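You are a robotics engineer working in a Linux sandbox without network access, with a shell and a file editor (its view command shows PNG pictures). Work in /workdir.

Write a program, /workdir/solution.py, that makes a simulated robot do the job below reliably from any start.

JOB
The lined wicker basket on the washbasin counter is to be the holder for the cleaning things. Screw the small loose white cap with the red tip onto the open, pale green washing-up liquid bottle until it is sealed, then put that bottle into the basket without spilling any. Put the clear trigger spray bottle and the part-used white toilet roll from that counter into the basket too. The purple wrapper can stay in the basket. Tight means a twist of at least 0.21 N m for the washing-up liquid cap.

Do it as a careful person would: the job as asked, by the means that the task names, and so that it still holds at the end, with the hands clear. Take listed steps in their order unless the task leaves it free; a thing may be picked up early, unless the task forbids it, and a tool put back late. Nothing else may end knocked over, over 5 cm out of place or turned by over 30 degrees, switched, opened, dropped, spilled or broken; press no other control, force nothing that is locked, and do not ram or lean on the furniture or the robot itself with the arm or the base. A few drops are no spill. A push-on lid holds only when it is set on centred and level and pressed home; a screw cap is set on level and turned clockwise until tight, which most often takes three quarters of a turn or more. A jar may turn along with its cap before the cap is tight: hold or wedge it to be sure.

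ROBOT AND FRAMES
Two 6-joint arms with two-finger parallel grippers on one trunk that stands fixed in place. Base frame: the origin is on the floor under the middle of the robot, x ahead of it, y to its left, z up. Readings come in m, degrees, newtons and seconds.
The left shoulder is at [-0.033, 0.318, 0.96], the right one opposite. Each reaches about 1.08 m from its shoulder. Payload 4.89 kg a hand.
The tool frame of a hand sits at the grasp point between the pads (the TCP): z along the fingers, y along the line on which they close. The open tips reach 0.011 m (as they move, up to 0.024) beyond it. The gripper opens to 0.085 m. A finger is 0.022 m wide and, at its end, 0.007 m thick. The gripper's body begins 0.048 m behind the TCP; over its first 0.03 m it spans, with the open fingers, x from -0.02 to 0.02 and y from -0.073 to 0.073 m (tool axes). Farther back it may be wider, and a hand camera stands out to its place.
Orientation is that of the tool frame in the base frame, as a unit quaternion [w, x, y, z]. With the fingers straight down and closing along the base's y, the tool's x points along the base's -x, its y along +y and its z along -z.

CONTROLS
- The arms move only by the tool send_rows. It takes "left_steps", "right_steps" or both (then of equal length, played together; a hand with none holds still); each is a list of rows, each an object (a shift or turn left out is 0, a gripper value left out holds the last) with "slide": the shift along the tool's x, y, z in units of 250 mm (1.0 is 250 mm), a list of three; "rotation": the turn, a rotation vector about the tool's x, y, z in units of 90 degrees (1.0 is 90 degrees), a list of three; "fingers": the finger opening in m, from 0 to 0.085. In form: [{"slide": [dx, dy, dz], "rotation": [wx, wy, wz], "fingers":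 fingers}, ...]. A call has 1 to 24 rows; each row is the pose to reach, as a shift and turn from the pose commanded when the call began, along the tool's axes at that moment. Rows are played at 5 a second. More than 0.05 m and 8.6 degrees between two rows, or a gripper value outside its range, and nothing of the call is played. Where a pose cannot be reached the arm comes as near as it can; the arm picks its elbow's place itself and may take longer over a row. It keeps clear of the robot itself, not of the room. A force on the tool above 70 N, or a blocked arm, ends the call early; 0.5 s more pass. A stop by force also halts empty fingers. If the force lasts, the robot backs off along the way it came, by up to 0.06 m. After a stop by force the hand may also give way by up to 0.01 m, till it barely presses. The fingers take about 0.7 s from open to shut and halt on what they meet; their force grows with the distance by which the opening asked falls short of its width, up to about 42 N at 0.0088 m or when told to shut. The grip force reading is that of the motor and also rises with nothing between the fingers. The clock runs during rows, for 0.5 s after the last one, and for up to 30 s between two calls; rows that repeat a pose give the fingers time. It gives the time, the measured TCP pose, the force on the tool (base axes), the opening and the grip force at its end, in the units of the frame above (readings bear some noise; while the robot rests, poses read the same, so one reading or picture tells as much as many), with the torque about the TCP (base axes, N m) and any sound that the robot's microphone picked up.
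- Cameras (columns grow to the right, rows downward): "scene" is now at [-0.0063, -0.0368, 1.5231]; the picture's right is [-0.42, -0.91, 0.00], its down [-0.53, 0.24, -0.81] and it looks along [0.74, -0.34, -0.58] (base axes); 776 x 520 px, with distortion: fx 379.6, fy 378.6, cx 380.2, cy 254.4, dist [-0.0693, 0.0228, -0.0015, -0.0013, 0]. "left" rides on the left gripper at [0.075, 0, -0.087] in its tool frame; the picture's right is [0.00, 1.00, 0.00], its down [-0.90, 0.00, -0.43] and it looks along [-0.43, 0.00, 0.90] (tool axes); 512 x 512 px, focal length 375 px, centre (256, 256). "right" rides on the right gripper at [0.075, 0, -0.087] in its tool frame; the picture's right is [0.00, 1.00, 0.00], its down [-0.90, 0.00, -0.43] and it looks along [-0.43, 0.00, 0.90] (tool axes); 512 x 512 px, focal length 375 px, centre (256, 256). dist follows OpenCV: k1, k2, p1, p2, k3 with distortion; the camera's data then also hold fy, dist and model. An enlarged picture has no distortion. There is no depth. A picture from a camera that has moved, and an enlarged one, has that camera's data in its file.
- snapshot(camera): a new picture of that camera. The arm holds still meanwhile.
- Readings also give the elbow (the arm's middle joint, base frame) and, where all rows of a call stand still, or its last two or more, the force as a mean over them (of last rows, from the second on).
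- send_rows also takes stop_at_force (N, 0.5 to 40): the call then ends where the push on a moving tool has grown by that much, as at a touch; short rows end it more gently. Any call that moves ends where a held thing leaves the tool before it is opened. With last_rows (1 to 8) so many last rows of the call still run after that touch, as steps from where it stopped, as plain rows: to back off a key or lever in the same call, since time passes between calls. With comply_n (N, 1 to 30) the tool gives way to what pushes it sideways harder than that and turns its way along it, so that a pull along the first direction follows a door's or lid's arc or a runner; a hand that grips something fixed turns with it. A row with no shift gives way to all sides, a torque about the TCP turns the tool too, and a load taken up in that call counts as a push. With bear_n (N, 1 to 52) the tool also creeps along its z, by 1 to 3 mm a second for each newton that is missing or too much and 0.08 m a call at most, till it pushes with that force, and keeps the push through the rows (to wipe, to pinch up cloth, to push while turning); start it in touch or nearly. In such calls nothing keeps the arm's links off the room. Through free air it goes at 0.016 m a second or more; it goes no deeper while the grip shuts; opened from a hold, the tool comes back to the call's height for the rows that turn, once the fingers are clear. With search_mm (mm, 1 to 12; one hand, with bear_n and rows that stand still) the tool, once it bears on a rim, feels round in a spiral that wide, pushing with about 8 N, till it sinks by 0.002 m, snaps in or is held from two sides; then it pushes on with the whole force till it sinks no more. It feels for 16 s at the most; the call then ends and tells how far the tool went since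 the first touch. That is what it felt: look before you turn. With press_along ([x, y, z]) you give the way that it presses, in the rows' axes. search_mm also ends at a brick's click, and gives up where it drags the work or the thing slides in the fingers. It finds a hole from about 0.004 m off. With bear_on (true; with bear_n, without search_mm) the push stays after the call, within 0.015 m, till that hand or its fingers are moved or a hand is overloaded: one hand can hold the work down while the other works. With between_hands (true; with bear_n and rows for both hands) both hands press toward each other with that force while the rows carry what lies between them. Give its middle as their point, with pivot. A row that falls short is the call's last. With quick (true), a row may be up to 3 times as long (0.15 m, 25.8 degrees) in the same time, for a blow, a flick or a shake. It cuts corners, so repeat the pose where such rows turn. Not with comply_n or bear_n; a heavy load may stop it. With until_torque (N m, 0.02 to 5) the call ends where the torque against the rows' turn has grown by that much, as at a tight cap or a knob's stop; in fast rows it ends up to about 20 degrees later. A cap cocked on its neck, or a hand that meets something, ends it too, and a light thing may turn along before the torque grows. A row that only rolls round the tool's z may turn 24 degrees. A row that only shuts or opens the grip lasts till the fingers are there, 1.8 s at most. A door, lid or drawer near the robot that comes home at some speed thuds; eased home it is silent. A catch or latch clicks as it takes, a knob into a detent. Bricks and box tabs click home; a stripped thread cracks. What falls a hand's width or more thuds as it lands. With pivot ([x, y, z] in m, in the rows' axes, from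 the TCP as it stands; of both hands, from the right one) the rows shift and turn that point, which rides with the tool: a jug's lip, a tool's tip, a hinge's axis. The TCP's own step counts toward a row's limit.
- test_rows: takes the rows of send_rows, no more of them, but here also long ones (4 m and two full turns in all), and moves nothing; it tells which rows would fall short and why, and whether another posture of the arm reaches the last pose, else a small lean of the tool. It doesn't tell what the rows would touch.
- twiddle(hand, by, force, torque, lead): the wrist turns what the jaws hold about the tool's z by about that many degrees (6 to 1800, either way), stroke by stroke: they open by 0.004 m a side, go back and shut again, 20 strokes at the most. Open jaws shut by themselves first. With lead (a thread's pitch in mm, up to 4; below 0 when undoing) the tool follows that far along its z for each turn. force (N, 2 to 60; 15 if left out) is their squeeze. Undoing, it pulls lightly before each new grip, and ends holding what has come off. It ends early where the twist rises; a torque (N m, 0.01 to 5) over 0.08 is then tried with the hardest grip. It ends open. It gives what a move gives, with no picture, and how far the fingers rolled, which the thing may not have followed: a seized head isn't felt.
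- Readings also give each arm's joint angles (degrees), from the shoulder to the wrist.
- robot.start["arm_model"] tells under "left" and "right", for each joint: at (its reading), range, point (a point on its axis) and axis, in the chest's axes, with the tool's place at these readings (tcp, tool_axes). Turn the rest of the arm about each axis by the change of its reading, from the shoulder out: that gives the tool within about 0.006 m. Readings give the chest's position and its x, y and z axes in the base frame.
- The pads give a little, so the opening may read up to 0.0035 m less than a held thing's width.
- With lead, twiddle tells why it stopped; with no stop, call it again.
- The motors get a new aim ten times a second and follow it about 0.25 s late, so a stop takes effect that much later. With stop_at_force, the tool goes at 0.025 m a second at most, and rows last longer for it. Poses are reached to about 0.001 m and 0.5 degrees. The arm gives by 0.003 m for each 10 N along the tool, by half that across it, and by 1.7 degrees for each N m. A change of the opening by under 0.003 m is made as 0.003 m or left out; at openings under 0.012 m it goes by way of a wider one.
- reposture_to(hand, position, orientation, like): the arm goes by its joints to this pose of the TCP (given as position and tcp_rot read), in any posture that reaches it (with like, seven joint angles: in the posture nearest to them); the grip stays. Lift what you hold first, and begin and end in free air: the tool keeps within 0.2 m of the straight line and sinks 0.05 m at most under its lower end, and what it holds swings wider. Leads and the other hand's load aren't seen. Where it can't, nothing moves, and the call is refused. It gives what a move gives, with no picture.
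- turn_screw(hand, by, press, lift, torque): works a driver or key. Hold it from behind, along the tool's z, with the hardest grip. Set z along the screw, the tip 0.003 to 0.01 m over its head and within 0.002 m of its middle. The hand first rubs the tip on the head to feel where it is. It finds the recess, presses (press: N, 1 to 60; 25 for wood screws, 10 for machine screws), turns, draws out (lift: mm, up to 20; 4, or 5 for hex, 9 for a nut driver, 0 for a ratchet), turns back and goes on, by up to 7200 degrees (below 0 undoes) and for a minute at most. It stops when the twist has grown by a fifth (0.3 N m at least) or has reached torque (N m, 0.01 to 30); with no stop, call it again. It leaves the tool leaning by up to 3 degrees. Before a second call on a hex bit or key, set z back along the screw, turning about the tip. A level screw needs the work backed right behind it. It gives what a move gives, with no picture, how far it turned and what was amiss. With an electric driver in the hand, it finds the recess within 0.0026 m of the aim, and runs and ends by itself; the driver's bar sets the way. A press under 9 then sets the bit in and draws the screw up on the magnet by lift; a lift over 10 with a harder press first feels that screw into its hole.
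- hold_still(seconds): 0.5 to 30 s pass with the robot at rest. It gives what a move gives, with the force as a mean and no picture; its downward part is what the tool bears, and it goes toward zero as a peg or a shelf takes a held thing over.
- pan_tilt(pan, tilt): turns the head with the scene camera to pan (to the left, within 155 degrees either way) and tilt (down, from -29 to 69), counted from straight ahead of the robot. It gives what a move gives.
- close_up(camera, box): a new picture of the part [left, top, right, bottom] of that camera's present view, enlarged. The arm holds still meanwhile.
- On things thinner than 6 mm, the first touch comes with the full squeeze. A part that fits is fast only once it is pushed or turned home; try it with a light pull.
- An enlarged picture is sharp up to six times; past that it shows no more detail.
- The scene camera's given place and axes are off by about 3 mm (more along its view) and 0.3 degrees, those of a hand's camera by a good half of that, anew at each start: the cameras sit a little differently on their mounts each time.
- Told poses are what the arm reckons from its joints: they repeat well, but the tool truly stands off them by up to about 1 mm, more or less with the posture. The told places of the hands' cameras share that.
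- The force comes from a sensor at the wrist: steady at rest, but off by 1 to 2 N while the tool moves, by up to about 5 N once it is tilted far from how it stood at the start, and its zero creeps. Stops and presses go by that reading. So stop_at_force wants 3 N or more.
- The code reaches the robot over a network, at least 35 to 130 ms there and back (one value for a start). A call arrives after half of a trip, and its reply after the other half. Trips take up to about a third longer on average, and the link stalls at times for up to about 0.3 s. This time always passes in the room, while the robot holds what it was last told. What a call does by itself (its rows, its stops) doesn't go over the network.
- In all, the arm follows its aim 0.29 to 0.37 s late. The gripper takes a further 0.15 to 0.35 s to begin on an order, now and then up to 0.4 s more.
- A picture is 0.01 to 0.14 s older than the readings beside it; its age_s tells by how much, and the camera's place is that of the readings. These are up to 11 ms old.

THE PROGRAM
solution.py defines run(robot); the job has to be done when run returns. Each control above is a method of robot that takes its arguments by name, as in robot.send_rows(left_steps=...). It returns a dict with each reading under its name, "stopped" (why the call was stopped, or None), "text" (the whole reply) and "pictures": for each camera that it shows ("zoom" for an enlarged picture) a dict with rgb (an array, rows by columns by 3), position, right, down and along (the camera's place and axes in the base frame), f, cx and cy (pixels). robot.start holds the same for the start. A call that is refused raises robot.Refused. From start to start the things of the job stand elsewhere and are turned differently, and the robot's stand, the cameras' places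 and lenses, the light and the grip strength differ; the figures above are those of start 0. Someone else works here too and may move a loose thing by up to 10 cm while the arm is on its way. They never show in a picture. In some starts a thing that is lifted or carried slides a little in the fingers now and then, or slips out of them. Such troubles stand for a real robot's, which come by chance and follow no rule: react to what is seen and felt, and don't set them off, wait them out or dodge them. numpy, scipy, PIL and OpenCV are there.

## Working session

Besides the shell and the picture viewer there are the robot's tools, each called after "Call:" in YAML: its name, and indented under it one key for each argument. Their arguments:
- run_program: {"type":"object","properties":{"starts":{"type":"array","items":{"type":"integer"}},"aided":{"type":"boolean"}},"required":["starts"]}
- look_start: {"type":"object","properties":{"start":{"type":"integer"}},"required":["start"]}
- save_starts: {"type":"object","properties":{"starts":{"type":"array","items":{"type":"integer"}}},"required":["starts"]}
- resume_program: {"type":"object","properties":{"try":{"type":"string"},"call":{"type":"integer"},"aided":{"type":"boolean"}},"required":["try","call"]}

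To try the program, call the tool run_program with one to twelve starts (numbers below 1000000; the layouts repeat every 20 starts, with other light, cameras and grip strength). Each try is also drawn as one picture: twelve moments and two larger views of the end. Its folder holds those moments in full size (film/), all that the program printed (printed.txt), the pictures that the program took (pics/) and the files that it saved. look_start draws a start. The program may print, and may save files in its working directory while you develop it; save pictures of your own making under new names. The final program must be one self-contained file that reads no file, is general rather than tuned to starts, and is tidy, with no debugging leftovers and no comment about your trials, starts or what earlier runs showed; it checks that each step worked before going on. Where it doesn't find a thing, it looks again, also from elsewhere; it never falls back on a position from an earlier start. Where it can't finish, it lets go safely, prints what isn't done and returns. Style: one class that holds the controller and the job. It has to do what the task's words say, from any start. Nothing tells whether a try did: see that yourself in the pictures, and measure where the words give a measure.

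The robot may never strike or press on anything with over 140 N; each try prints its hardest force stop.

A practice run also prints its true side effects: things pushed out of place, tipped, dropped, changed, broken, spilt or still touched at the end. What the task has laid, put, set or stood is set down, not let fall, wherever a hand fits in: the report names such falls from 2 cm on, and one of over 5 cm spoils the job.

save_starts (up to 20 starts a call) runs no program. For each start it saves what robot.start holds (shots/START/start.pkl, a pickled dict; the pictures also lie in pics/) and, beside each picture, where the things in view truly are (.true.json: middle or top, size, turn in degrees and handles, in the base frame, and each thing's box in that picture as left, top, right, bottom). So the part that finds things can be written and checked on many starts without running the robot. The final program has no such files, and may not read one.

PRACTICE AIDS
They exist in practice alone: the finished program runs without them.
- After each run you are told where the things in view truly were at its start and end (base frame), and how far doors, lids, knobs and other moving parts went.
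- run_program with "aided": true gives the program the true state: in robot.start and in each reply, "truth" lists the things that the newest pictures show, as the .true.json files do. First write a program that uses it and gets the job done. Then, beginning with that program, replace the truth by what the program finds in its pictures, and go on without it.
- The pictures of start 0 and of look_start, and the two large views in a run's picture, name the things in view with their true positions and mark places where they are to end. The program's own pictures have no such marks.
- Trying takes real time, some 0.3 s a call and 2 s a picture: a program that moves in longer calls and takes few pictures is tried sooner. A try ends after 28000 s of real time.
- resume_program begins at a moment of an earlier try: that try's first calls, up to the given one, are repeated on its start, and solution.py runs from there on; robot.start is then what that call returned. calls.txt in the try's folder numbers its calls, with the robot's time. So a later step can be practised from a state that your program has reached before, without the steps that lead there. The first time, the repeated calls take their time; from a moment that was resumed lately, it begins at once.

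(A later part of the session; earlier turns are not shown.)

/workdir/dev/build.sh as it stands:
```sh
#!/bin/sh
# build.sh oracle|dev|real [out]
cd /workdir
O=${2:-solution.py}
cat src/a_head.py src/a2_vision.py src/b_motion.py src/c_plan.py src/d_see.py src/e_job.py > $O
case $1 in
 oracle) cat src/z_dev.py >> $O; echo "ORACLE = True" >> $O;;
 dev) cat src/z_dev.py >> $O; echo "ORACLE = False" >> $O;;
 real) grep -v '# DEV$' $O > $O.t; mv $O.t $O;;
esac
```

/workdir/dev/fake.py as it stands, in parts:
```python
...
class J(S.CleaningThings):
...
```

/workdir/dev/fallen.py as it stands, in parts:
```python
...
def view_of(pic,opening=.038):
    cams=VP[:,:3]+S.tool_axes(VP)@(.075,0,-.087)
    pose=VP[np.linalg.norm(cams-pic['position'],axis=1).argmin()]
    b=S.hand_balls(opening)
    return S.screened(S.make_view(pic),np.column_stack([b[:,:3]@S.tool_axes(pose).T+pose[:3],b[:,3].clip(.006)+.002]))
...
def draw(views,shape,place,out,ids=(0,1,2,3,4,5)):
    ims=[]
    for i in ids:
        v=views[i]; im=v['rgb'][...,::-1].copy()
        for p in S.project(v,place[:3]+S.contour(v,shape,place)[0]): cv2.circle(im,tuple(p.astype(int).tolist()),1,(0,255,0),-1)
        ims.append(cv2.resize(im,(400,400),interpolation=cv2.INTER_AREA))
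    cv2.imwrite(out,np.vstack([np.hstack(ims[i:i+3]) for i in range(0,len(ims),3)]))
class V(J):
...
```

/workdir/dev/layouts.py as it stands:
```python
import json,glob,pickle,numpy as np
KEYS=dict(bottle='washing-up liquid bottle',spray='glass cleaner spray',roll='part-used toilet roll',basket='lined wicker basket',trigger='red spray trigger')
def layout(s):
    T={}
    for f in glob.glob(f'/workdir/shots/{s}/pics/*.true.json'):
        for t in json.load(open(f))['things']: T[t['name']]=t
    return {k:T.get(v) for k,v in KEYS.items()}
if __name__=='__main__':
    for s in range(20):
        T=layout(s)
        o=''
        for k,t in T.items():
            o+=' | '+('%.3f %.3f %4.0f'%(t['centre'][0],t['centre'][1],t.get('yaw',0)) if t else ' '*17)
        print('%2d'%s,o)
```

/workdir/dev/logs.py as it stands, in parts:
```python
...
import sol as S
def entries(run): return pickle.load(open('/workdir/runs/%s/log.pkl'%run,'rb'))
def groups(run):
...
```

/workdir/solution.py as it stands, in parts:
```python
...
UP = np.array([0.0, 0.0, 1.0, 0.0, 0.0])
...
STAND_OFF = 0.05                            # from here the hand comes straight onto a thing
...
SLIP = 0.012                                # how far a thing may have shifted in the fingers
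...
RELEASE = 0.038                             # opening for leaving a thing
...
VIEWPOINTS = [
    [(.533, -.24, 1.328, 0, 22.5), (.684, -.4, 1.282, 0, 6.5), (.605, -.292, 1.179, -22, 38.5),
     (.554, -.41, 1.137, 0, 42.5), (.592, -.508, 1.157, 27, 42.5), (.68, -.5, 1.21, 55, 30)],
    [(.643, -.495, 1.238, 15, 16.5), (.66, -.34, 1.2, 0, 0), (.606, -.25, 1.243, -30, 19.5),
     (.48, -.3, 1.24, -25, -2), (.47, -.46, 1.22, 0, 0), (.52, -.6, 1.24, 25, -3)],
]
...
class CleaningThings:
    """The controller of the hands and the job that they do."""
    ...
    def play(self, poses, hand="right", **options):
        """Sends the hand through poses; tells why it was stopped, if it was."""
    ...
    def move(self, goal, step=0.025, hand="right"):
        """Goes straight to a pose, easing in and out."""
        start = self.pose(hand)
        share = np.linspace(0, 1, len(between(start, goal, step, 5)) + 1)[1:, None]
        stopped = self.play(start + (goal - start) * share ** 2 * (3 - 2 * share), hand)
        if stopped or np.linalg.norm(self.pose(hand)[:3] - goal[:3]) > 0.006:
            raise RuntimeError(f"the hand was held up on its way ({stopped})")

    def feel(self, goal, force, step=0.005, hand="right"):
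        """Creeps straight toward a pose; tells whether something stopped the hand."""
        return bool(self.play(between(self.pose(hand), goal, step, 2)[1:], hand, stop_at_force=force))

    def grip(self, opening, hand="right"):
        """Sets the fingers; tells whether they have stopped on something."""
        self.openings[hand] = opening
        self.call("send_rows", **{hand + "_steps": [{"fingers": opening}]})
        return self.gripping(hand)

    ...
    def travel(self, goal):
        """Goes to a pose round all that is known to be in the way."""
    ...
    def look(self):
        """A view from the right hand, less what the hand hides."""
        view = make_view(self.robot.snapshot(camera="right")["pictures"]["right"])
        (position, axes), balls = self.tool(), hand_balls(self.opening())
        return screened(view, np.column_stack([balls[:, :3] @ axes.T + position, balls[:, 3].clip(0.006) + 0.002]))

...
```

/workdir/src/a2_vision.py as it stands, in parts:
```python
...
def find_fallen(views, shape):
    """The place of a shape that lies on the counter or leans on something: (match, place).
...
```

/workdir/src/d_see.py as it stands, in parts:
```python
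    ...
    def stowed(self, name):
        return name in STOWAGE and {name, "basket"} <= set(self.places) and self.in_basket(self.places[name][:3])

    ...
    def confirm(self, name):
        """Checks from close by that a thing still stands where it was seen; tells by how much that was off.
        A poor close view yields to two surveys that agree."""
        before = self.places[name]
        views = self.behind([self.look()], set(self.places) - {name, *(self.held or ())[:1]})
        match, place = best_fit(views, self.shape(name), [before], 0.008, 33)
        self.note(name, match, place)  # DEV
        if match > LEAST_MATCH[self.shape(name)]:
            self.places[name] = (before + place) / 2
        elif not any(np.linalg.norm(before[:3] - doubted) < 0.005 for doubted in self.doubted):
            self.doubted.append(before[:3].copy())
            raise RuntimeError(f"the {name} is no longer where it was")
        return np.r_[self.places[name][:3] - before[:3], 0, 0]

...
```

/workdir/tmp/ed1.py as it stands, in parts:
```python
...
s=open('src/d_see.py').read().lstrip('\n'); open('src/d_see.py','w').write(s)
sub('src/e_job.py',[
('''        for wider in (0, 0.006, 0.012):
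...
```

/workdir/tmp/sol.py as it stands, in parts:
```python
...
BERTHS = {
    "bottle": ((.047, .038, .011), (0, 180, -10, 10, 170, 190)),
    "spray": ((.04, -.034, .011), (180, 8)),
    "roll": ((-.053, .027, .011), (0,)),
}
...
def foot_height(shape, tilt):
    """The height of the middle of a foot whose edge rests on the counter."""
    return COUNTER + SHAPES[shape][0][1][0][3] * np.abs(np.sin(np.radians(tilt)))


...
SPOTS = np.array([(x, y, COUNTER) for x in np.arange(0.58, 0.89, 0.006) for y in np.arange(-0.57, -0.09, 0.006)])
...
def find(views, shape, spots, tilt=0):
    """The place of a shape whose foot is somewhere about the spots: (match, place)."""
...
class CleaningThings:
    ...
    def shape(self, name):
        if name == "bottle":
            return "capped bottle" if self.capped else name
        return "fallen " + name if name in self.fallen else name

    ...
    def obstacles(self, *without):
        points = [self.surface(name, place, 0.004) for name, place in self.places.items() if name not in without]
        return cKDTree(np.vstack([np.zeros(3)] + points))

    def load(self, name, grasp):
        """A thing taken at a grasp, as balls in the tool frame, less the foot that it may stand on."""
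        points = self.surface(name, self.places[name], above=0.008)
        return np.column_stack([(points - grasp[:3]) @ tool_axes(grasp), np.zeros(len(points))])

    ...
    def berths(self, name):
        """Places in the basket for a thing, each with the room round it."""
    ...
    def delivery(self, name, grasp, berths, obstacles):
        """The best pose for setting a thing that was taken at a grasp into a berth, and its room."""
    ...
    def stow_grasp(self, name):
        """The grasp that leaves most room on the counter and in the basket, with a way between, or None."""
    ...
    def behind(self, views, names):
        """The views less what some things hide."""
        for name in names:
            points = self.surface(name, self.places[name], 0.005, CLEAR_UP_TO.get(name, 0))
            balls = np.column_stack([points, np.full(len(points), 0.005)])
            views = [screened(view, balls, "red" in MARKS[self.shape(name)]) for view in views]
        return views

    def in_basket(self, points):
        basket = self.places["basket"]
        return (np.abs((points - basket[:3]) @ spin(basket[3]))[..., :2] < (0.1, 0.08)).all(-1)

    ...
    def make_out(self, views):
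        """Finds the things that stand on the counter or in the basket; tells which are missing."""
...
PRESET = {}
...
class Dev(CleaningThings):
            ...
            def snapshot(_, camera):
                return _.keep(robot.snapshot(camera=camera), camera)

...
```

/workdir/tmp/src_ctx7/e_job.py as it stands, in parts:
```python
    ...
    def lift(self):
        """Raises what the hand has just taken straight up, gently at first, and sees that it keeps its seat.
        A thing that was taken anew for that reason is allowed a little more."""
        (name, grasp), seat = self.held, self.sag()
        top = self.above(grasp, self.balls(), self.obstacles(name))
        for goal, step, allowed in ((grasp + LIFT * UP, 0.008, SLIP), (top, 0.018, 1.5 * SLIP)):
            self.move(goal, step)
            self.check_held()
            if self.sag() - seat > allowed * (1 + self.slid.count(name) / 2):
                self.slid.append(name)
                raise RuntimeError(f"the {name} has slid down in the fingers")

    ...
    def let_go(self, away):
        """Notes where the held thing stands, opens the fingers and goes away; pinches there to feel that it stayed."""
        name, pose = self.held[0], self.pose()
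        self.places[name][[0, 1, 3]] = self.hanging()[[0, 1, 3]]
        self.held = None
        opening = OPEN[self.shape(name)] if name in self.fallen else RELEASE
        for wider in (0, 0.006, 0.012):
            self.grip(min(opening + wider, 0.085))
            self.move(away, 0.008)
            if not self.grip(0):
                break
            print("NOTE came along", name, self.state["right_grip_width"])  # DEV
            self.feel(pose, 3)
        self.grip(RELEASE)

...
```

View /workdir/tmp/v.png

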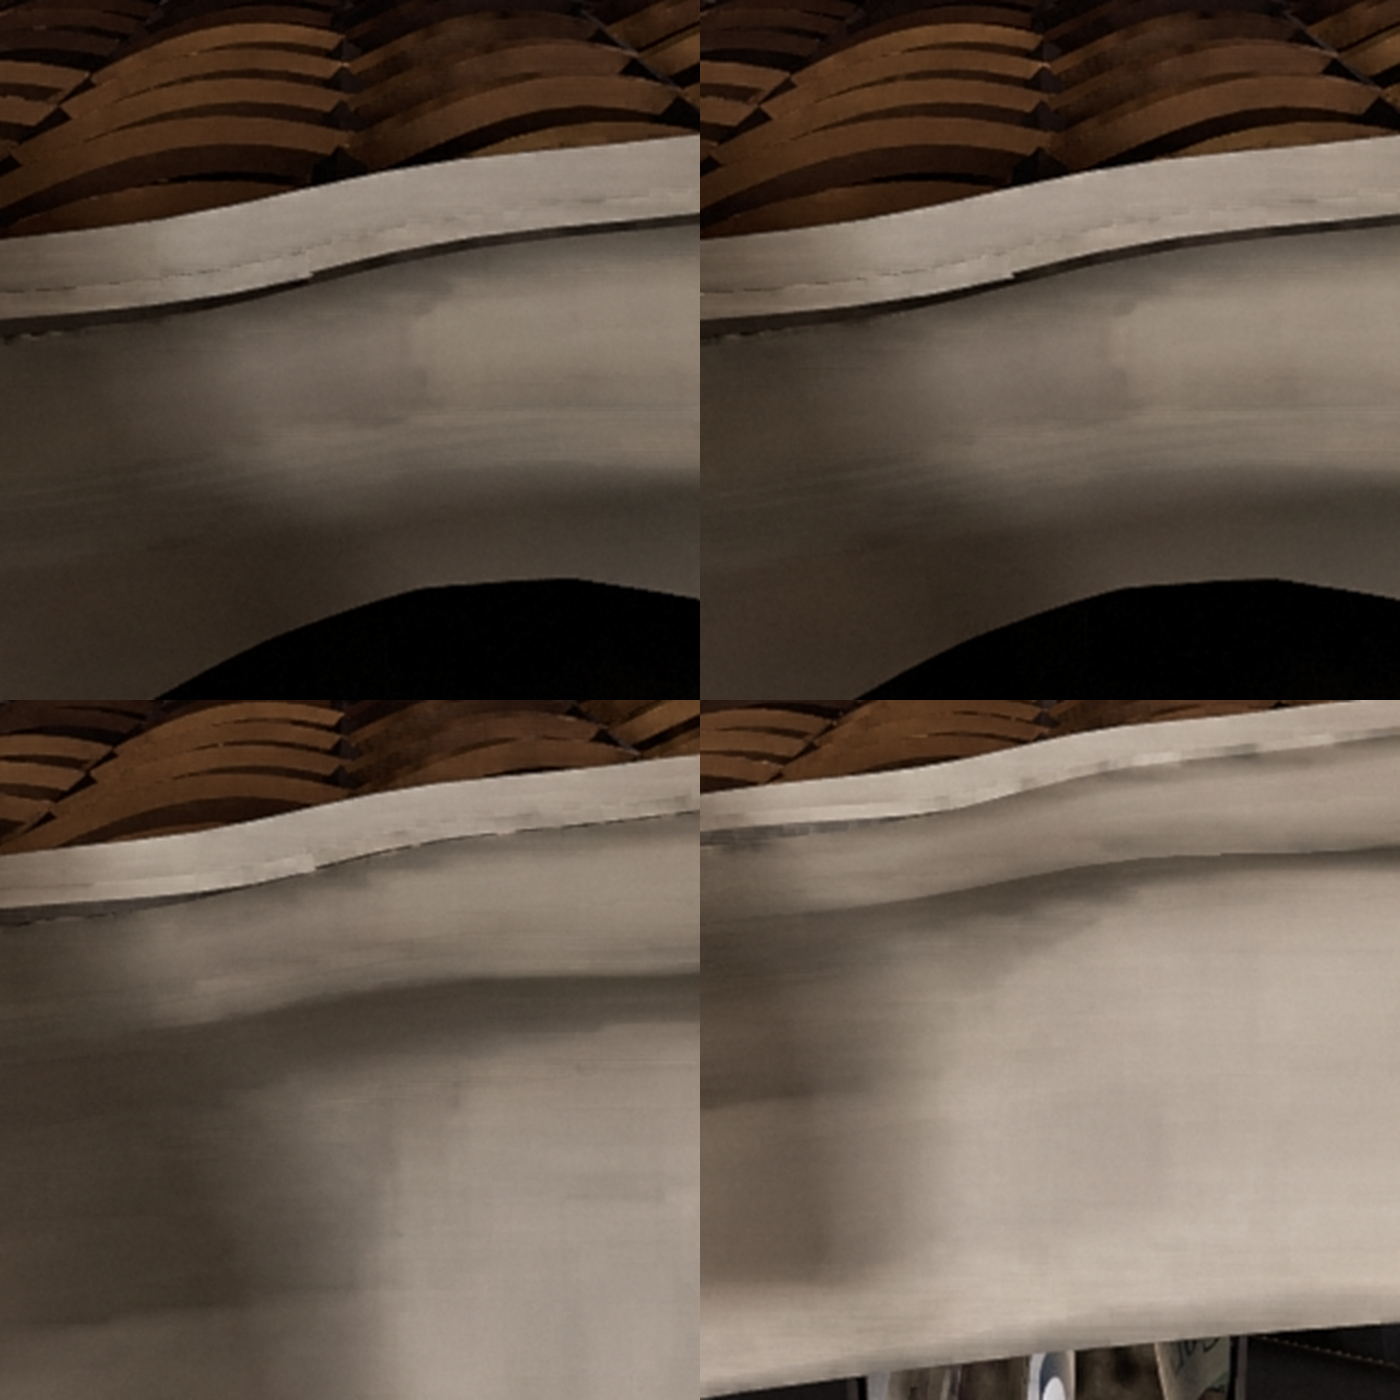

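```bash
cd /workdir && sh dev/build.sh real && cat >> solution.py <<'E'


def run(robot):
    job = CleaningThings(robot)
    def tell(tag):
        r = robot.snapshot(camera="right")
        s = job.state
        print(tag, s["time"], job.pose().round(4), s["right_grip_width"], s["right_grasp_force"], s["right_ft_force"], s["stopped"],
              [(t["centre"], t["tilt"], t["foot_top_z"]) for t in r.get("truth") or [] if "part-used" in t["name"]])
    tell("start")
    pose = job.pose()
    job.grip(RELEASE)
    tell("open")
    job.feel(pose - 0.005 * UP, 8)
    tell("dip")
    job.play([pose + 0.012 * UP])
    tell("up")
    job.move(pose + (STAND_OFF + SLIP) * UP, 0.008)
    tell("up")
E
```

```text
(no output)
```

Call:
resume_program:
  try: "052_start12356"
  call: 251
  aided: true

```text
start 12356: the program ran to its end; ended at 512 s after 9 calls; force stops 0; side effects: none; picture: runs/055_start12356/film.png
truly, at the start (base frame, m): washing-up liquid bottle middle [0.817, -0.377, 0.944], turned -130.0 degrees; lined wicker basket middle [0.701, -0.205, 0.948], turned -170.0 degrees; glass cleaner spray middle [0.758, -0.443, 0.978], turned -166.0 degrees; part-used toilet roll middle [0.626, -0.383, 0.896], turned -117.0 degrees; dark teal towel middle [0.494, 0.343, 1.288], its own corners [[0.611, 0.316, 0.894], [0.387, 0.372, 0.885], [0.361, 0.341, 1.284], [0.593, 0.292, 1.274]], 7% lying open; heater cord middle [0.304, -0.848, 1.34]
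truly, at the end (base frame, m): washing-up liquid bottle middle [0.743, -0.161, 0.956], turned -3.0 degrees; lined wicker basket middle [0.701, -0.205, 0.948], turned -170.0 degrees; glass cleaner spray middle [0.752, -0.232, 0.99], turned -173.0 degrees; part-used toilet roll middle [0.65, -0.184, 0.909], turned -115.0 degrees; washing-up liquid cap middle [0.743, -0.159, 1.059], turned -152.0 degrees; purple toilet roll pack middle [0.708, -0.208, 0.866]; dark teal towel middle [0.494, 0.343, 1.288], its own corners [[0.611, 0.316, 0.894], [0.387, 0.372, 0.885], [0.361, 0.341, 1.284], [0.593, 0.292, 1.274]], 7% lying open
start 505.7 [ 0.6468 -0.2194  0.9623  4.3627  5.0503] 0.0128 33.5 [1.0, 0.4, 0.9] stopped in row 23 (right hand): the force on the tool changed by as much as was asked; the commanded pose now lies on the row's line, as far along as the tool got [([0.649, -0.192, 0.91], 4, [0.858, 0.962])]
open 507.3 [ 0.6467 -0.2194  0.9623  4.3577  5.0459] 0.0385 0.1 [0.4, 0.4, -0.4] None [([0.648, -0.181, 0.911], 5, [0.859, 0.964])]
dip 508.5 [ 0.6468 -0.2195  0.9573  4.3627  5.0503] 0.0385 0.1 [0.3, 0.5, -0.5] None [([0.65, -0.184, 0.909], 2, [0.859, 0.959])]
up 509.4 [ 0.6464 -0.2194  0.9738  4.3627  5.0503] 0.0385 0.1 [0.5, 0.7, -0.7] None [([0.65, -0.184, 0.909], 2, [0.859, 0.959])]
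up 511.8 [ 0.6465 -0.2189  1.0248  4.3627  5.0503] 0.0385 0.1 [0.6, 0.8, -0.7] None [([0.65, -0.184, 0.909], 2, [0.859, 0.959])]
```

```bash
cd /workdir && python - <<'E'
import sys
sys.path.insert(0,'dev'); from sub import sub
sub('src/e_job.py', [('''            self.grip(min(opening + wider, 0.085))
''','''            self.grip(min(opening + wider, 0.085))
            if self.shape(name) == "roll":      # a dip frees a finger that sticks in the tube
                self.feel(pose - 0.005 * UP, 8)
''')])
E
for d in runs/0[2-5]*; do n=$(wc -l < $d/calls.txt); t=$(grep -h "^Trouble:" $d/printed.txt | sed 's/Trouble: the //; s/hand was held up on its way (stopped in row [0-9]* (right hand): the//; s/; the commanded.*//; s/is no longer where it was/moved/; s/has slid down in the fingers/slid/' | uniq -c | awk '{$1=($1>1?$1"x":""); printf "%s;", $0}'); echo "$(basename $d) $n $t"; done | awk '$2>150' > tmp/troubles.txt; wc -l tmp/troubles.txt; awk 'NF>2' tmp/troubles.txt | cut -c1-200
```

```text
118 tmp/troubles.txt
020_start200 339 5x fingers missed the roll; roll moved;
020_start201 363 6x fingers missed the roll;
020_start202 441  roll moved;5x fingers missed the roll;
020_start203 350 6x fingers missed the roll;
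020_start204 607  cap does not get tight; held thing left the tool; bottle has slipped out of the fingers;3x fingers missed the roll;
020_start205 767  cap does not get tight; roll moved;4x fingers missed the roll;
023_start301 455 8x arm was blocked (hand on something outside);
026_start321 366  cap did not go onto the neck; force on the tool passed its limit at 73 N (the readings are from after the stop);7x cap cannot be seen;
026_start328 274 9x hand has no room at the roll;
026_start334 183  held thing left the tool;8x fingers missed the bottle;
027_start334 161  held thing left the tool;6x fingers missed the bottle;
032_start321 282  cap is not between the fingers; bottle moved;3x fingers missed the bottle; bottle moved;3x fingers missed the bottle;
032_start324 220  held thing left the tool;8x bottle cannot be seen;
032_start332 212  roll moved;
032_start336 253  cap is not between the fingers; bottle moved; cap is not between the fingers; bottle cannot be seen;5x cap is not between the fingers;
032_start338 369 2x held thing left the tool; fingers missed the roll;4x held thing left the tool; fingers missed the roll; held thing left the tool;
035_start321 234  bottle moved;
035_start342 332  fingers missed the roll;
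035_start343 200  held thing left the tool;
035_start346 243  fingers missed the roll;
036_start307 215  fingers missed the roll;
036_start369 281  held thing left the tool;
037_start4442 390  roll moved;
037_start4463 213  held thing left the tool;
037_start4589 260  held thing left the tool;
037_start4610 235  roll moved;
037_start4631 275  spray was held up on its way into the basket; held thing left the tool;7x hand has no room at the roll;
039_start4526 352  held thing left the tool; bottle slid; spray slid;
039_start4610 217  roll moved;
040_start7112 224  roll moved;
040_start7175 227  cap slid;
040_start7217 247  spray moved;
040_start7259 260  held thing left the tool;8x bottle cannot be seen;
040_start7281 372  fingers met something on their way onto the cap; held thing left the tool;7x roll cannot be seen;
045_start8000 401  Trouble: dropped; arm was blocked; fingers missed the bottle;2x Trouble: dropped;
045_start8003 268 2x Trouble: dropped;7x bottle and the spray cannot be seen;
045_start8004 280  cap slid;2x Trouble: dropped;6x bottle and the spray cannot be seen;
045_start8005 310  Trouble: dropped; arm was blocked; Trouble: dropped;6x spray cannot be seen;
045_start8007 304  Trouble: dropped; held thing left the tool; bottle slid;2x arm was blocked (hand on something outside);4x roll and the spray cannot be seen;
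045_start8008 342 2x Trouble: dropped; fingers met something on their way onto the roll; Trouble: dropped;5x roll and the bottle cannot be seen;
046_start8005 420  spray cannot be seen;4x Trouble: there is no clear way for the hand; spray cannot be seen; Trouble: there is no clear way for the hand; spray cannot be seen; Trouble: there is no cl
047_start8005 514 2x Trouble: there is no clear way for the hand;7x spray cannot be seen;
049_start7259 484  spray slid; Trouble: row 1 steps farther than a row can; nothing moved; hand was held up on its way (None);6x Trouble: row 1 steps farther than a row can; nothing moved;
050_start7259 271 9x hand has no room at the bottle;
052_start12348 563  bottle moved; bottle slid;
052_start12351 717  cap did not go onto the neck;
052_start12355 216  roll moved;
052_start12356 267  bottle slid;
052_start12358 550  held thing left the tool; bottle was held up as it rose; held thing left the tool;6x hand has no room at the roll;
```

```bash
cd /workdir && awk '{printf "%s:%s%s ", $1, $2, substr($4,1,2)} END{print ""}' runs/052_start12358/calls.txt | cut -d' ' -f380-480 | fold -w 220; echo; awk '{printf "%s:%s%s ", $1, $2, substr($4,1,2)} END{print ""}' runs/037_start4631/calls.txt | cut -d' ' -f150-215 | fold -w 220; cat dev/fallen.py
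```

```text
380:761.9sn 381:765.3se 382:765.4sn 383:771.2se 384:772.2se 385:777.4se 386:782.1se 387:783.2ho 388:784.3ho 389:785.3ho 390:786.9se 391:788.0se 392:789.1se 393:790.2se 394:791.3se 395:792.5se 396:793.8se 397:795.5se 398:
797.0se 399:799.2se 400:800.9se 401:806.0se 402:810.6se 403:812.1se 404:813.2se 405:815.1se 406:816.6se 407:819.0se 408:819.1sn 409:821.8se 410:821.9sn 411:824.5se 412:824.7sn 413:826.7se 414:826.8sn 415:829.0se 416:829.
1sn 417:831.5se 418:831.6sn 419:844.9se 420:845.0sn 421:847.1se 422:847.2sn 423:849.8se 424:849.9sn 425:851.9se 426:851.9sn 427:854.1se 428:854.2sn 429:856.4se 430:856.5sn 431:890.2se 432:890.3sn 433:893.1se 434:893.2sn 
435:895.8se 436:895.8sn 437:897.8se 438:897.9sn 439:900.1se 440:900.1sn 441:902.5se 442:902.6sn 443:915.8se 444:915.8sn 445:918.0se 446:918.1sn 447:920.7se 448:920.7sn 449:922.7se 450:922.8sn 451:925.0se 452:925.0sn 453:
927.2se 454:927.3sn 455:961.0se 456:961.1sn 457:963.9se 458:964.0sn 459:966.6se 460:966.7sn 461:968.7se 462:968.8sn 463:970.9se 464:971.0sn 465:973.4se 466:973.5sn 467:986.5se 468:986.6sn 469:988.8se 470:988.9sn 471:991.
6se 472:991.6sn 473:993.6se 474:993.7sn 475:995.9se 476:996.0sn 477:998.1se 478:998.2sn 479:1032.2se 480:1032.3sn

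150:272.4se 151:274.0se 152:275.7se 153:280.8se 154:283.3se 155:288.3se 156:293.8se 157:298.8se 158:300.1se 159:302.6se 160:304.2se 161:305.7se 162:309.1se 163:309.1sn 164:311.9se 165:312.0sn 166:314.6se 167:314.7sn 168:
316.8se 169:316.9sn 170:319.1se 171:319.2sn 172:321.6se 173:321.7sn 174:331.4se 175:334.0se 176:334.1sn 177:335.3se 178:337.8se 179:339.8se 180:341.3se 181:344.6se 182:350.0se 183:354.3se 184:359.9se 185:363.8se 186:367.
9se 187:370.0se 188:371.8se 189:374.3se 190:375.8se 191:377.4se 192:379.3se 193:379.4sn 194:382.2se 195:382.3sn 196:384.9se 197:384.9sn 198:386.9se 199:387.0sn 200:389.2se 201:389.3sn 202:391.7se 203:391.8sn 204:425.1se 
205:425.2sn 206:428.0se 207:428.1sn 208:430.6se 209:430.7sn 210:432.7se 211:432.8sn 212:435.0se 213:435.1sn 214:437.5se 215:437.6sn
import sys,json,glob,time,pickle,numpy as np,cv2
sys.path.insert(0,'/workdir/dev'); sys.path.insert(0,'/workdir/tmp')
import sol as S
from fake import J
VP=np.array(S.VIEWPOINTS[0]+S.VIEWPOINTS[1],float)
def view_of(pic,opening=.038):
    cams=VP[:,:3]+S.tool_axes(VP)@(.075,0,-.087)
    pose=VP[np.linalg.norm(cams-pic['position'],axis=1).argmin()]
    b=S.hand_balls(opening)
    return S.screened(S.make_view(pic),np.column_stack([b[:,:3]@S.tool_axes(pose).T+pose[:3],b[:,3].clip(.006)+.002]))
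def last_views(run,skip=0):
    d='/workdir/runs/'+run
    if glob.glob(d+'/log.pkl'):
        L=[l for l in pickle.load(open(d+'/log.pkl','rb')) if l['tag'].startswith('survey')]
        tags=[t for t in dict.fromkeys(l['tag'] for l in L) if sum(l['tag']==t for l in L) in (9,12)]
        return [view_of(l['pic'],l['opening']) for l in L if l['tag']==tags[skip]] if tags else [view_of(l['pic'],l['opening']) for l in L[-6:]]
    out=[]
    for f in sorted(glob.glob(d+'/pics/*_right.json'))[-9:]:
        pic={k:np.array(v) if isinstance(v,list) else v for k,v in json.load(open(f)).items()}
        pic['rgb']=cv2.imread(f[:-4]+'png')[...,::-1].copy(); out.append(view_of(pic))
    return out
def draw(views,shape,place,out,ids=(0,1,2,3,4,5)):
    ims=[]
    for i in ids:
        v=views[i]; im=v['rgb'][...,::-1].copy()
        for p in S.project(v,place[:3]+S.contour(v,shape,place)[0]): cv2.circle(im,tuple(p.astype(int).tolist()),1,(0,255,0),-1)
        ims.append(cv2.resize(im,(400,400),interpolation=cv2.INTER_AREA))
    cv2.imwrite(out,np.vstack([np.hstack(ims[i:i+3]) for i in range(0,len(ims),3)]))
class V(J):
    def note(s,name,match,place): print('   ',s.shape(name),'m%.2f'%match,place)
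def test(run,name=None,skip=0,plan=True):
    views=last_views(run,int(skip)); j=V({}); j.capped=j.run_down=True; t=time.time()
    missing=j.make_out(views); print(run,'missing',missing,'%.0fs'%(time.time()-t)); t=time.time()
    missing=[name] if name else missing; [j.places.pop(n,None) for n in missing]
    left=j.make_out_fallen(views,missing); print('  left',left,'%.0fs'%(time.time()-t)); t=time.time()
    for name in set(missing)-set(left):
        draw(views,j.shape(name),j.places[name],'/workdir/tmp/f_%s.png'%run)
        if plan: j.righting(name); print('  plan %.0fs'%(time.time()-t))
    return j
if __name__=='__main__':
    for a in sys.argv[1:]: test(*a.split(':'))
```

```bash
cd /workdir && sh dev/build.sh dev && cat >> solution.py <<'E'
PRESET.update(capped=True, run_down=True, sealed=True)
def _only(self):
    for poses in VIEWPOINTS[:1]:
        for pose in poses:
            self.tag = 'survey0'
            self.travel(np.array(pose, float)); self.look()
    for p in [(.70,-.24,1.26,0,5),(.66,-.24,1.22,-10,15)]:
        self.tag='extra'
        self.travel(np.array(p, float)); self.look()
    seen={}
    for l in self.log:
        for t in l['truth']: seen[t['name']]=t
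    for t in seen.values(): print('NOTE',t)
Dev.run=_only
E
```

```text
(no output)
```

Call:
resume_program:
  try: "052_start12358"
  call: 406
  aided: true

```text
start 12358: the program ran to its end; ended at 837 s after 16 calls; force stops 0; side effects: none; picture: runs/056_start12358/film.png
truly, at the start (base frame, m): washing-up liquid bottle middle [0.816, -0.377, 0.944], turned -130.0 degrees; lined wicker basket middle [0.707, -0.226, 0.948], turned 180.0 degrees; glass cleaner spray middle [0.758, -0.443, 0.978], turned -166.0 degrees; part-used toilet roll middle [0.636, -0.404, 0.896], turned 137.0 degrees; dark teal towel middle [0.494, 0.342, 1.288], its own corners [[0.611, 0.316, 0.894], [0.387, 0.372, 0.885], [0.362, 0.341, 1.284], [0.593, 0.292, 1.274]], 7% lying open; heater cord middle [0.304, -0.848, 1.34]
truly, at the end (base frame, m): washing-up liquid bottle middle [0.658, -0.209, 0.955], turned 47.0 degrees; lined wicker basket middle [0.728, -0.225, 0.948], turned -174.0 degrees; glass cleaner spray middle [0.78, -0.249, 0.99], turned -176.0 degrees; part-used toilet roll middle [0.622, -0.447, 0.896], turned 152.0 degrees; washing-up liquid cap middle [0.639, -0.171, 1.049], turned -98.0 degrees; purple toilet roll pack middle [0.728, -0.239, 0.87]; dark teal towel middle [0.494, 0.342, 1.288], its own corners [[0.611, 0.316, 0.894], [0.387, 0.372, 0.885], [0.362, 0.341, 1.284], [0.593, 0.292, 1.274]], 7% lying open
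truly, parts that move: red spray trigger turns from 0 (shut) to 22 (open) degrees: -0 at the start, -0 to -0 on the way, -0 at the end; blue tap lever turns from 0 (shut) to 90 (open) degrees: 0 at the start, 0 to 0 on the way, 0 at the end; hot tap knob turns from 0 (shut) to 90 (open) degrees: 0 at the start, 0 to 0 on the way, 0 at the end; hand soap pump slides from 0 (shut) to 12 (open) mm: -0 at the start, -0 to -0 on the way, -0 at the end; left vanity door turns from 0 (shut) to 85 (open) degrees: 0 at the start, 0 to 0 on the way, 0 at the end
NOTE {'name': 'washing-up liquid bottle', 'centre': [0.658, -0.209, 0.955], 'size': [0.07, 0.045, 0.192], 'yaw': 47.0, 'tilt': 24, 'foot_top_z': [0.853, 1.057]}
NOTE {'name': 'lined wicker basket', 'centre': [0.728, -0.225, 0.948], 'size': [0.236, 0.192, 0.2], 'yaw': -174.0, 'tilt': 0, 'foot_top_z': [0.848, 1.048]}
NOTE {'name': 'glass cleaner spray', 'centre': [0.78, -0.249, 0.99], 'size': [0.105, 0.054, 0.261], 'yaw': -176.0, 'tilt': 2, 'foot_top_z': [0.859, 1.122]}
NOTE {'name': 'part-used toilet roll', 'centre': [0.622, -0.447, 0.896], 'size': [0.068, 0.068, 0.097], 'yaw': 152.0, 'tilt': 0, 'foot_top_z': [0.848, 0.945]}
NOTE {'name': 'washing-up liquid cap', 'centre': [0.639, -0.171, 1.049], 'size': [0.025, 0.025, 0.039], 'yaw': -98.0, 'tilt': 24, 'foot_top_z': [1.024, 1.074]}
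NOTE {'name': 'dark teal towel', 'centre': [0.494, 0.342, 1.288], 'corners': [[0.596, 0.29, 1.46], [0.615, 0.321, 1.202], [0.38, 0.387, 1.383], [0.362, 0.341, 1.284]], 'top_z': 1.574, 'own_corners': [[0.611, 0.316, 0.894], [0.387, 0.372, 0.885], [0.362, 0.341, 1.284], [0.593, 0.292, 1.274]], 'lies_open': 0.07}
NOTE {'name': 'red spray trigger', 'centre': [0.82, -0.245, 1.079], 'handles': [[0.825, -0.244, 1.073]], 'moves': 'turns', 'axis': [-0.06, 1.0, -0.02], 'pivot': [0.813, -0.245, 1.101], 'now': -0.0, 'shut_open': [0.0, 22.0]}
NOTE {'name': 'blue tap lever', 'centre': [0.849, -0.704, 1.248], 'handles': [[0.863, -0.701, 1.25]], 'moves': 'turns', 'axis': [0.0, 0.0, 1.0], 'pivot': [0.817, -0.709, 1.241], 'now': 0.0, 'shut_open': [0.0, 90.0]}
NOTE {'name': 'hot tap knob', 'centre': [0.826, -0.733, 1.096], 'handles': [[0.826, -0.732, 1.097]], 'moves': 'turns', 'axis': [0.0, 0.5, 0.87], 'pivot': [0.826, -0.737, 1.088], 'now': 0.0, 'shut_open': [0.0, 90.0]}
NOTE {'name': 'purple toilet roll pack', 'centre': [0.728, -0.239, 0.87], 'corners': [[0.642, -0.288, 0.86], [0.812, -0.276, 0.859], [0.804, -0.175, 0.868], [0.637, -0.186, 0.867]], 'top_z': 0.939}
NOTE {'name': 'hand soap pump', 'centre': [0.803, -0.828, 1.039], 'handles': [[0.808, -0.836, 1.046]], 'moves': 'slides', 'axis': [0.0, 0.0, -1.0], 'now': -0.0, 'shut_open': [0.0, 0.012]}
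NOTE {'name': 'hand soap bottle', 'centre': [0.808, -0.836, 0.963], 'size': [0.086, 0.046, 0.116], 'yaw': -149.0, 'tilt': 0, 'foot_top_z': [0.905, 1.021]}
```

Call:
resume_program:
  try: "037_start4631"
  call: 191
  aided: true

```text
start 4631: the program ran to its end; ended at 397 s after 16 calls; force stops 0; side effects: spray was dropped, not set down; glass cleaner spray was let fall 19 cm into its place; picture: runs/057_start4631/film.png
truly, at the start (base frame, m): washing-up liquid bottle middle [0.839, -0.349, 0.944], turned -89.0 degrees; lined wicker basket middle [0.729, -0.202, 0.948], turned -179.0 degrees; glass cleaner spray middle [0.818, -0.473, 0.978], turned -163.0 degrees; part-used toilet roll middle [0.697, -0.465, 0.896], turned 68.0 degrees; dark teal towel middle [0.494, 0.342, 1.288], its own corners [[0.611, 0.316, 0.894], [0.387, 0.372, 0.885], [0.362, 0.341, 1.284], [0.593, 0.292, 1.274]], 7% lying open; heater cord middle [0.304, -0.848, 1.34]
truly, at the end (base frame, m): washing-up liquid bottle middle [0.774, -0.16, 0.956], turned -16.0 degrees; lined wicker basket middle [0.729, -0.203, 0.948], turned -179.0 degrees; glass cleaner spray middle [0.71, -0.204, 0.99], turned 130.0 degrees; part-used toilet roll middle [0.697, -0.465, 0.896], turned 68.0 degrees; red spray trigger middle [0.734, -0.235, 1.08], turned to -0.0 degrees (shut 0.0, open 22.0); washing-up liquid cap middle [0.775, -0.157, 1.059], turned 66.0 degrees; purple toilet roll pack middle [0.735, -0.206, 0.866]; dark teal towel middle [0.494, 0.342, 1.288], its own corners [[0.611, 0.316, 0.894], [0.387, 0.372, 0.885], [0.362, 0.341, 1.284], [0.593, 0.292, 1.274]], 7% lying open
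truly, parts that move: red spray trigger turns from 0 (shut) to 22 (open) degrees: -0 at the start, -0 to -0 on the way, -0 at the end; blue tap lever turns from 0 (shut) to 90 (open) degrees: 0 at the start, 0 to 0 on the way, 0 at the end; hot tap knob turns from 0 (shut) to 90 (open) degrees: 0 at the start, 0 to 0 on the way, 0 at the end
NOTE {'name': 'washing-up liquid bottle', 'centre': [0.774, -0.16, 0.956], 'size': [0.07, 0.045, 0.192], 'yaw': -16.0, 'tilt': 2, 'foot_top_z': [0.859, 1.052]}
NOTE {'name': 'lined wicker basket', 'centre': [0.729, -0.203, 0.948], 'size': [0.236, 0.192, 0.2], 'yaw': -179.0, 'tilt': 0, 'foot_top_z': [0.848, 1.048]}
NOTE {'name': 'glass cleaner spray', 'centre': [0.71, -0.204, 0.99], 'size': [0.105, 0.054, 0.261], 'yaw': 130.0, 'tilt': 1, 'foot_top_z': [0.859, 1.122]}
NOTE {'name': 'part-used toilet roll', 'centre': [0.697, -0.465, 0.896], 'size': [0.068, 0.068, 0.097], 'yaw': 68.0, 'tilt': 0, 'foot_top_z': [0.848, 0.945]}
NOTE {'name': 'red spray trigger', 'centre': [0.734, -0.235, 1.08], 'handles': [[0.737, -0.239, 1.074]], 'moves': 'turns', 'axis': [0.76, 0.64, 0.02], 'pivot': [0.728, -0.229, 1.102], 'now': -0.0, 'shut_open': [0.0, 22.0]}
NOTE {'name': 'dark teal towel', 'centre': [0.494, 0.342, 1.288], 'corners': [[0.596, 0.29, 1.46], [0.615, 0.321, 1.202], [0.38, 0.387, 1.383], [0.362, 0.341, 1.284]], 'top_z': 1.574, 'own_corners': [[0.611, 0.316, 0.894], [0.387, 0.372, 0.885], [0.362, 0.341, 1.284], [0.593, 0.292, 1.274]], 'lies_open': 0.07}
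NOTE {'name': 'washing-up liquid cap', 'centre': [0.775, -0.157, 1.059], 'size': [0.025, 0.025, 0.039], 'yaw': 66.0, 'tilt': 2, 'foot_top_z': [1.039, 1.079]}
NOTE {'name': 'blue tap lever', 'centre': [0.849, -0.704, 1.248], 'handles': [[0.863, -0.701, 1.25]], 'moves': 'turns', 'axis': [0.0, 0.0, 1.0], 'pivot': [0.817, -0.709, 1.241], 'now': 0.0, 'shut_open': [0.0, 90.0]}
NOTE {'name': 'hot tap knob', 'centre': [0.826, -0.733, 1.096], 'handles': [[0.826, -0.732, 1.097]], 'moves': 'turns', 'axis': [0.0, 0.5, 0.87], 'pivot': [0.826, -0.737, 1.088], 'now': 0.0, 'shut_open': [0.0, 90.0]}
NOTE {'name': 'purple toilet roll pack', 'centre': [0.735, -0.206, 0.866], 'corners': [[0.642, -0.251, 0.879], [0.809, -0.262, 0.866], [0.813, -0.16, 0.859], [0.646, -0.156, 0.859]], 'top_z': 0.905}
NOTE {'name': 'hand soap bottle', 'centre': [0.808, -0.836, 0.963], 'size': [0.086, 0.046, 0.116], 'yaw': -149.0, 'tilt': 0, 'foot_top_z': [0.905, 1.021]}
```

```bash
cd /workdir && sh dev/build.sh dev tmp/sol.py && cat > dev/lean.py <<'E'
import sys,time,pickle,numpy as np
sys.path.insert(0,'/workdir/dev')
from fallen import *
run=sys.argv[1]
L=[l for l in pickle.load(open('/workdir/runs/%s/log.pkl'%run,'rb')) if l['tag'].startswith('survey')][:6]
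views=[view_of(l['pic'],l['opening']) for l in L]
j=V({}); j.capped=j.run_down=j.sealed=True
print(j.make_out(views))
name=sys.argv[2]
vs=j.behind(views,set(j.places)-{name})
spots=S.SPOTS[j.in_basket(S.SPOTS)]+(0,0,S.BASKET_FLOOR)
best=None
for tilt in (0,-8,8,-16,16,-24,24,-32,32):
    t=time.time()
    m,p=S.find(vs,j.shape(name),spots+(0,0,S.foot_height(j.shape(name),tilt)-S.COUNTER),tilt)
    print(tilt,'%.2f'%m,p,'%.1fs'%(time.time()-t))
    if best is None or m>best[0]: best=m,p
draw(views,j.shape(name),best[1],'/workdir/tmp/v.png')
E
python dev/lean.py 057_start4631 spray; python dev/lean.py 056_start12358 bottle
```

```text
    basket m0.44 [ 0.727 -0.204  0.848  1.5    0.   ]
    roll m0.68 [ 0.697 -0.465  0.848 -1.25   0.   ]
    capped bottle m0.34 [  0.777  -0.155   0.859 176.25    0.   ]
    spray m0.43 [  0.709  -0.205   0.859 132.      0.   ]
[]
0 0.43 [  0.709  -0.205   0.859 132.      0.   ] 2.0s
-8 0.33 [  0.728  -0.183   0.862 138.     -8.   ] 2.1s
8 0.39 [  0.683  -0.223   0.862 126.      8.   ] 2.1s
-16 0.16 [  0.754  -0.164   0.865 132.    -16.   ] 2.2s
16 0.23 [  0.658  -0.234   0.865 120.     16.   ] 1.9s
-24 0.11 [  0.726  -0.152   0.868 264.    -24.   ] 1.8s
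24 0.13 [  0.7    -0.22    0.868 144.     24.   ] 2.1s
-32 0.11 [  0.735  -0.233   0.871 300.    -32.   ] 2.2s
32 0.09 [ 0.76  -0.2    0.871 87.    32.   ] 2.1s
    basket m0.44 [ 0.728 -0.226  0.848  6.     0.   ]
    roll m0.77 [ 0.622 -0.446  0.848 -0.75   0.   ]
    capped bottle m0.13 [  0.639  -0.191   0.859 120.      0.   ]
    spray m0.31 [  0.782  -0.247   0.859 183.      0.   ]
['bottle']
0 0.13 [  0.639  -0.191   0.859 120.      0.   ] 0.8s
-8 0.14 [  0.649  -0.163   0.862 161.25   -8.   ] 0.8s
8 0.13 [  0.646  -0.166   0.862 -18.75    8.   ] 0.8s
-16 0.23 [  0.678  -0.216   0.865  48.75  -16.   ] 0.8s
16 0.18 [  0.625  -0.235   0.865 168.75   16.   ] 0.8s
-24 0.40 [  0.669  -0.245   0.868  22.5   -24.   ] 0.8s
24 0.04 [ 0.631 -0.224  0.868 -7.5   24.   ] 1.1s
-32 0.25 [  0.657  -0.272   0.87    7.5   -32.   ] 1.1s
32 0.04 [ 0.628 -0.228  0.87   0.    32.   ] 1.1s
```

View /workdir/tmp/v.png

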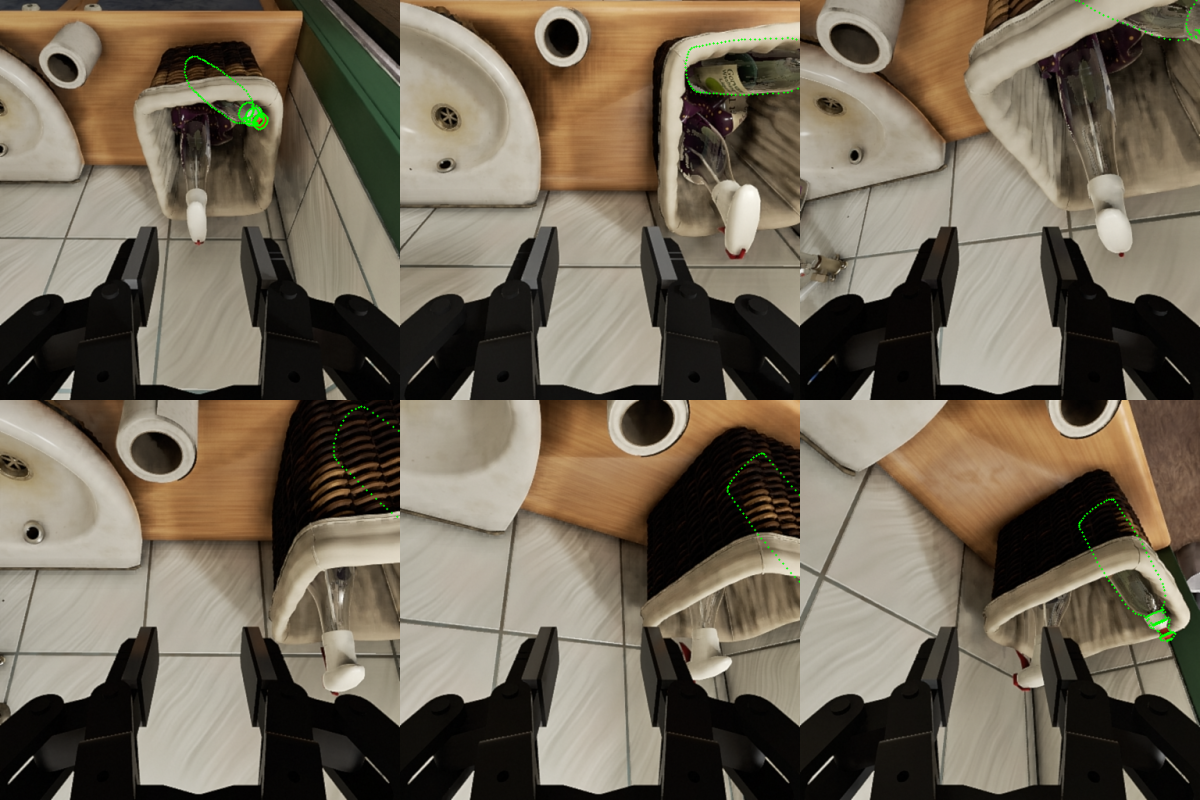

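```bash
cd /workdir && cat > tmp/alt.py <<'E'
import sys,time,numpy as np
sys.path.insert(0,'/workdir/dev')
from fake import *
def case(P,name,grid):
    out=[]
    for a,b in grid:
        old=S.BERTHS[name]
        S.BERTHS[name]=((a,b,.011),old[1] if name=='roll' else (0,180,90,-90))
        j=J({k:v.copy() for k,v in P.items()}); j.capped=j.run_down=j.sealed=True
        B=j.berths(name)
        g=j.stow_grasp(name) if B[1].max()>-.004 else None
        r=None if g is None else j.delivery(name,g,B,j.obstacles(name))
        out.append('%+.3f %+.3f: thing %.0f %s'%(a,b,1000*B[1].max(),'-' if r is None else 'h%.0f l%.0f r%.0f'%(r[0][3],r[0][4],1000*r[1])))
        S.BERTHS[name]=old
    print('\n'.join(out))
A=np.array
P=dict(basket=A([.728,-.226,.848,6,0]),roll=A([.622,-.446,.848,0,0]),spray=A([.782,-.247,.859,183,0]),bottle=A([.673,-.245,.868,35,-24.]))
case(P,'roll',[(a,b) for a in (-.053,0,.025,.053) for b in (-.03,.034)])
E
python tmp/alt.py
```

```text
-0.053 -0.030: thing 1 h146 l-5 r5
-0.053 +0.034: thing 1 -
+0.000 -0.030: thing 1 -
+0.000 +0.034: thing 4 -
+0.025 -0.030: thing 1 -
+0.025 +0.034: thing 2 h-102 l0 r3
+0.053 -0.030: thing 1 -
+0.053 +0.034: thing 2 h-102 l0 r3
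```

```bash
cd /workdir && grep -h " roll m" runs/03[5-9]*/full.txt | awk '{gsub(/[\[\]]/," "); if ($6>0.855) print $3}' | sort | uniq -c | tr '\n' ' '; echo; grep -h " spray m" runs/03[5-9]*/full.txt | awk '{gsub(/[\[\]]/," "); if ($6>0.855) print $3}' | sort | uniq -c | tr '\n' ' '; echo; grep -h "NOTE roll" runs/0[45]*/full.txt | cut -c1-70 | uniq | head -20
```

```text
      1 m0.08       1 m0.12       2 m0.20       1 m0.21       2 m0.26       1 m0.29       2 m0.30       3 m0.33       1 m0.35       2 m0.36       1 m0.38       3 m0.39       1 m0.40       1 m0.41       2 m0.43       1 m0.47       2 m0.50       2 m0.51       1 m0.53       2 m0.55       1 m0.56       3 m0.57       4 m0.58       1 m0.59       2 m0.60       2 m0.64       4 m0.65       3 m0.66       1 m0.67       6 m0.68       3 m0.69      15 m0.70       4 m0.71       7 m0.72       8 m0.73      11 m0.74      11 m0.75      13 m0.76      17 m0.77      14 m0.78       9 m0.79       6 m0.80      16 m0.81      13 m0.82       5 m0.83       1 m0.84       2 m0.86 
      1 m0.14       1 m0.17       1 m0.19       7 m0.20       5 m0.21       7 m0.22      17 m0.23      14 m0.24      17 m0.25      30 m0.26      18 m0.27       8 m0.28       7 m0.29      11 m0.30      14 m0.31       5 m0.32       3 m0.33       5 m0.34       6 m0.35       6 m0.36       1 m0.37       7 m0.38       4 m0.39       8 m0.40       2 m0.41       2 m0.42       4 m0.43       3 m0.44       5 m0.45       2 m0.46 
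   NOTE roll m0.62 [ 0.733 -0.432  0.882 87.    90.   ] err -47.8 5.2 
   NOTE roll m0.67 [ 0.735 -0.433  0.882 87.    90.   ] err -46.3 4.2 
```

```bash
cd /workdir && cat > tmp/fp.py <<'E'
import sys,glob,pickle
sys.path.insert(0,'/workdir/dev')
from fallen import *
for d in sorted(glob.glob('/workdir/runs/03[569]*/log.pkl')):
    L=[l for l in pickle.load(open(d,'rb')) if l['tag'].startswith('survey')]
    tag=L[-1]['tag']; L=[l for l in L if l['tag']==tag]
    views=[view_of(l['pic'],l['opening']) for l in L]
    j=V({k:np.r_[v,0][:5] for k,v in L[-1]['places'].items()}); j.capped=True
    if not j.stowed('roll'): continue
    m,p=S.find_fallen(j.behind(views,set(j.places)-{'roll'}),'fallen roll')
    print(d.split('/')[3],len(views),'%.2f'%m,p,flush=True)
E
timeout 560 python tmp/fp.py
```

```text
035_start204 9 0.22 [  0.736  -0.54    0.882 117.    -90.   ]
035_start321 6 0.24 [  0.724  -0.543   0.882 120.    -90.   ]
035_start324 9 0.23 [  0.724  -0.544   0.882 120.    -90.   ]
035_start336 6 0.23 [  0.734  -0.544   0.881 108.    -75.   ]
035_start338 6 0.23 [  0.654  -0.578   0.882 114.     90.   ]
035_start340 6 0.27 [  0.716  -0.55    0.882 123.    -90.   ]
035_start342 9 0.22 [  0.723  -0.542   0.882 123.    -90.   ]
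035_start343 9 0.23 [  0.712  -0.543   0.882 126.    -90.   ]
035_start345 6 0.25 [  0.716  -0.545   0.882 120.    -90.   ]
035_start346 6 0.25 [  0.731  -0.54    0.882 120.    -90.   ]
035_start351 6 0.25 [  0.724  -0.545   0.882 120.    -90.   ]
035_start357 6 0.26 [  0.724  -0.544   0.882 117.    -90.   ]
036_start204 9 0.22 [  0.737  -0.538   0.882 117.    -90.   ]
036_start307 9 0.24 [  0.686  -0.56    0.881 129.    -75.   ]
036_start342 9 0.21 [  0.737  -0.535   0.882 120.    -90.   ]
036_start343 9 0.22 [  0.714  -0.544   0.882 123.    -90.   ]
036_start361 6 0.24 [  0.737  -0.543   0.882 117.    -90.   ]
036_start362 6 0.26 [  0.723  -0.546   0.882 120.    -90.   ]
036_start366 6 0.24 [  0.732  -0.542   0.882 114.    -90.   ]
036_start369 6 0.25 [  0.723  -0.544   0.882 117.    -90.   ]
039_start338 6 0.23 [  0.705  -0.55    0.882 129.    -90.   ]
039_start369 6 0.24 [  0.724  -0.543   0.882 117.    -90.   ]
039_start4400 6 0.25 [  0.72   -0.544   0.882 123.    -90.   ]
039_start4463 9 0.23 [  0.729  -0.542   0.882 120.    -90.   ]
039_start4526 9 0.22 [  0.704  -0.549   0.882 129.    -90.   ]
039_start4577 6 0.26 [  0.721  -0.543   0.882 120.    -90.   ]
```

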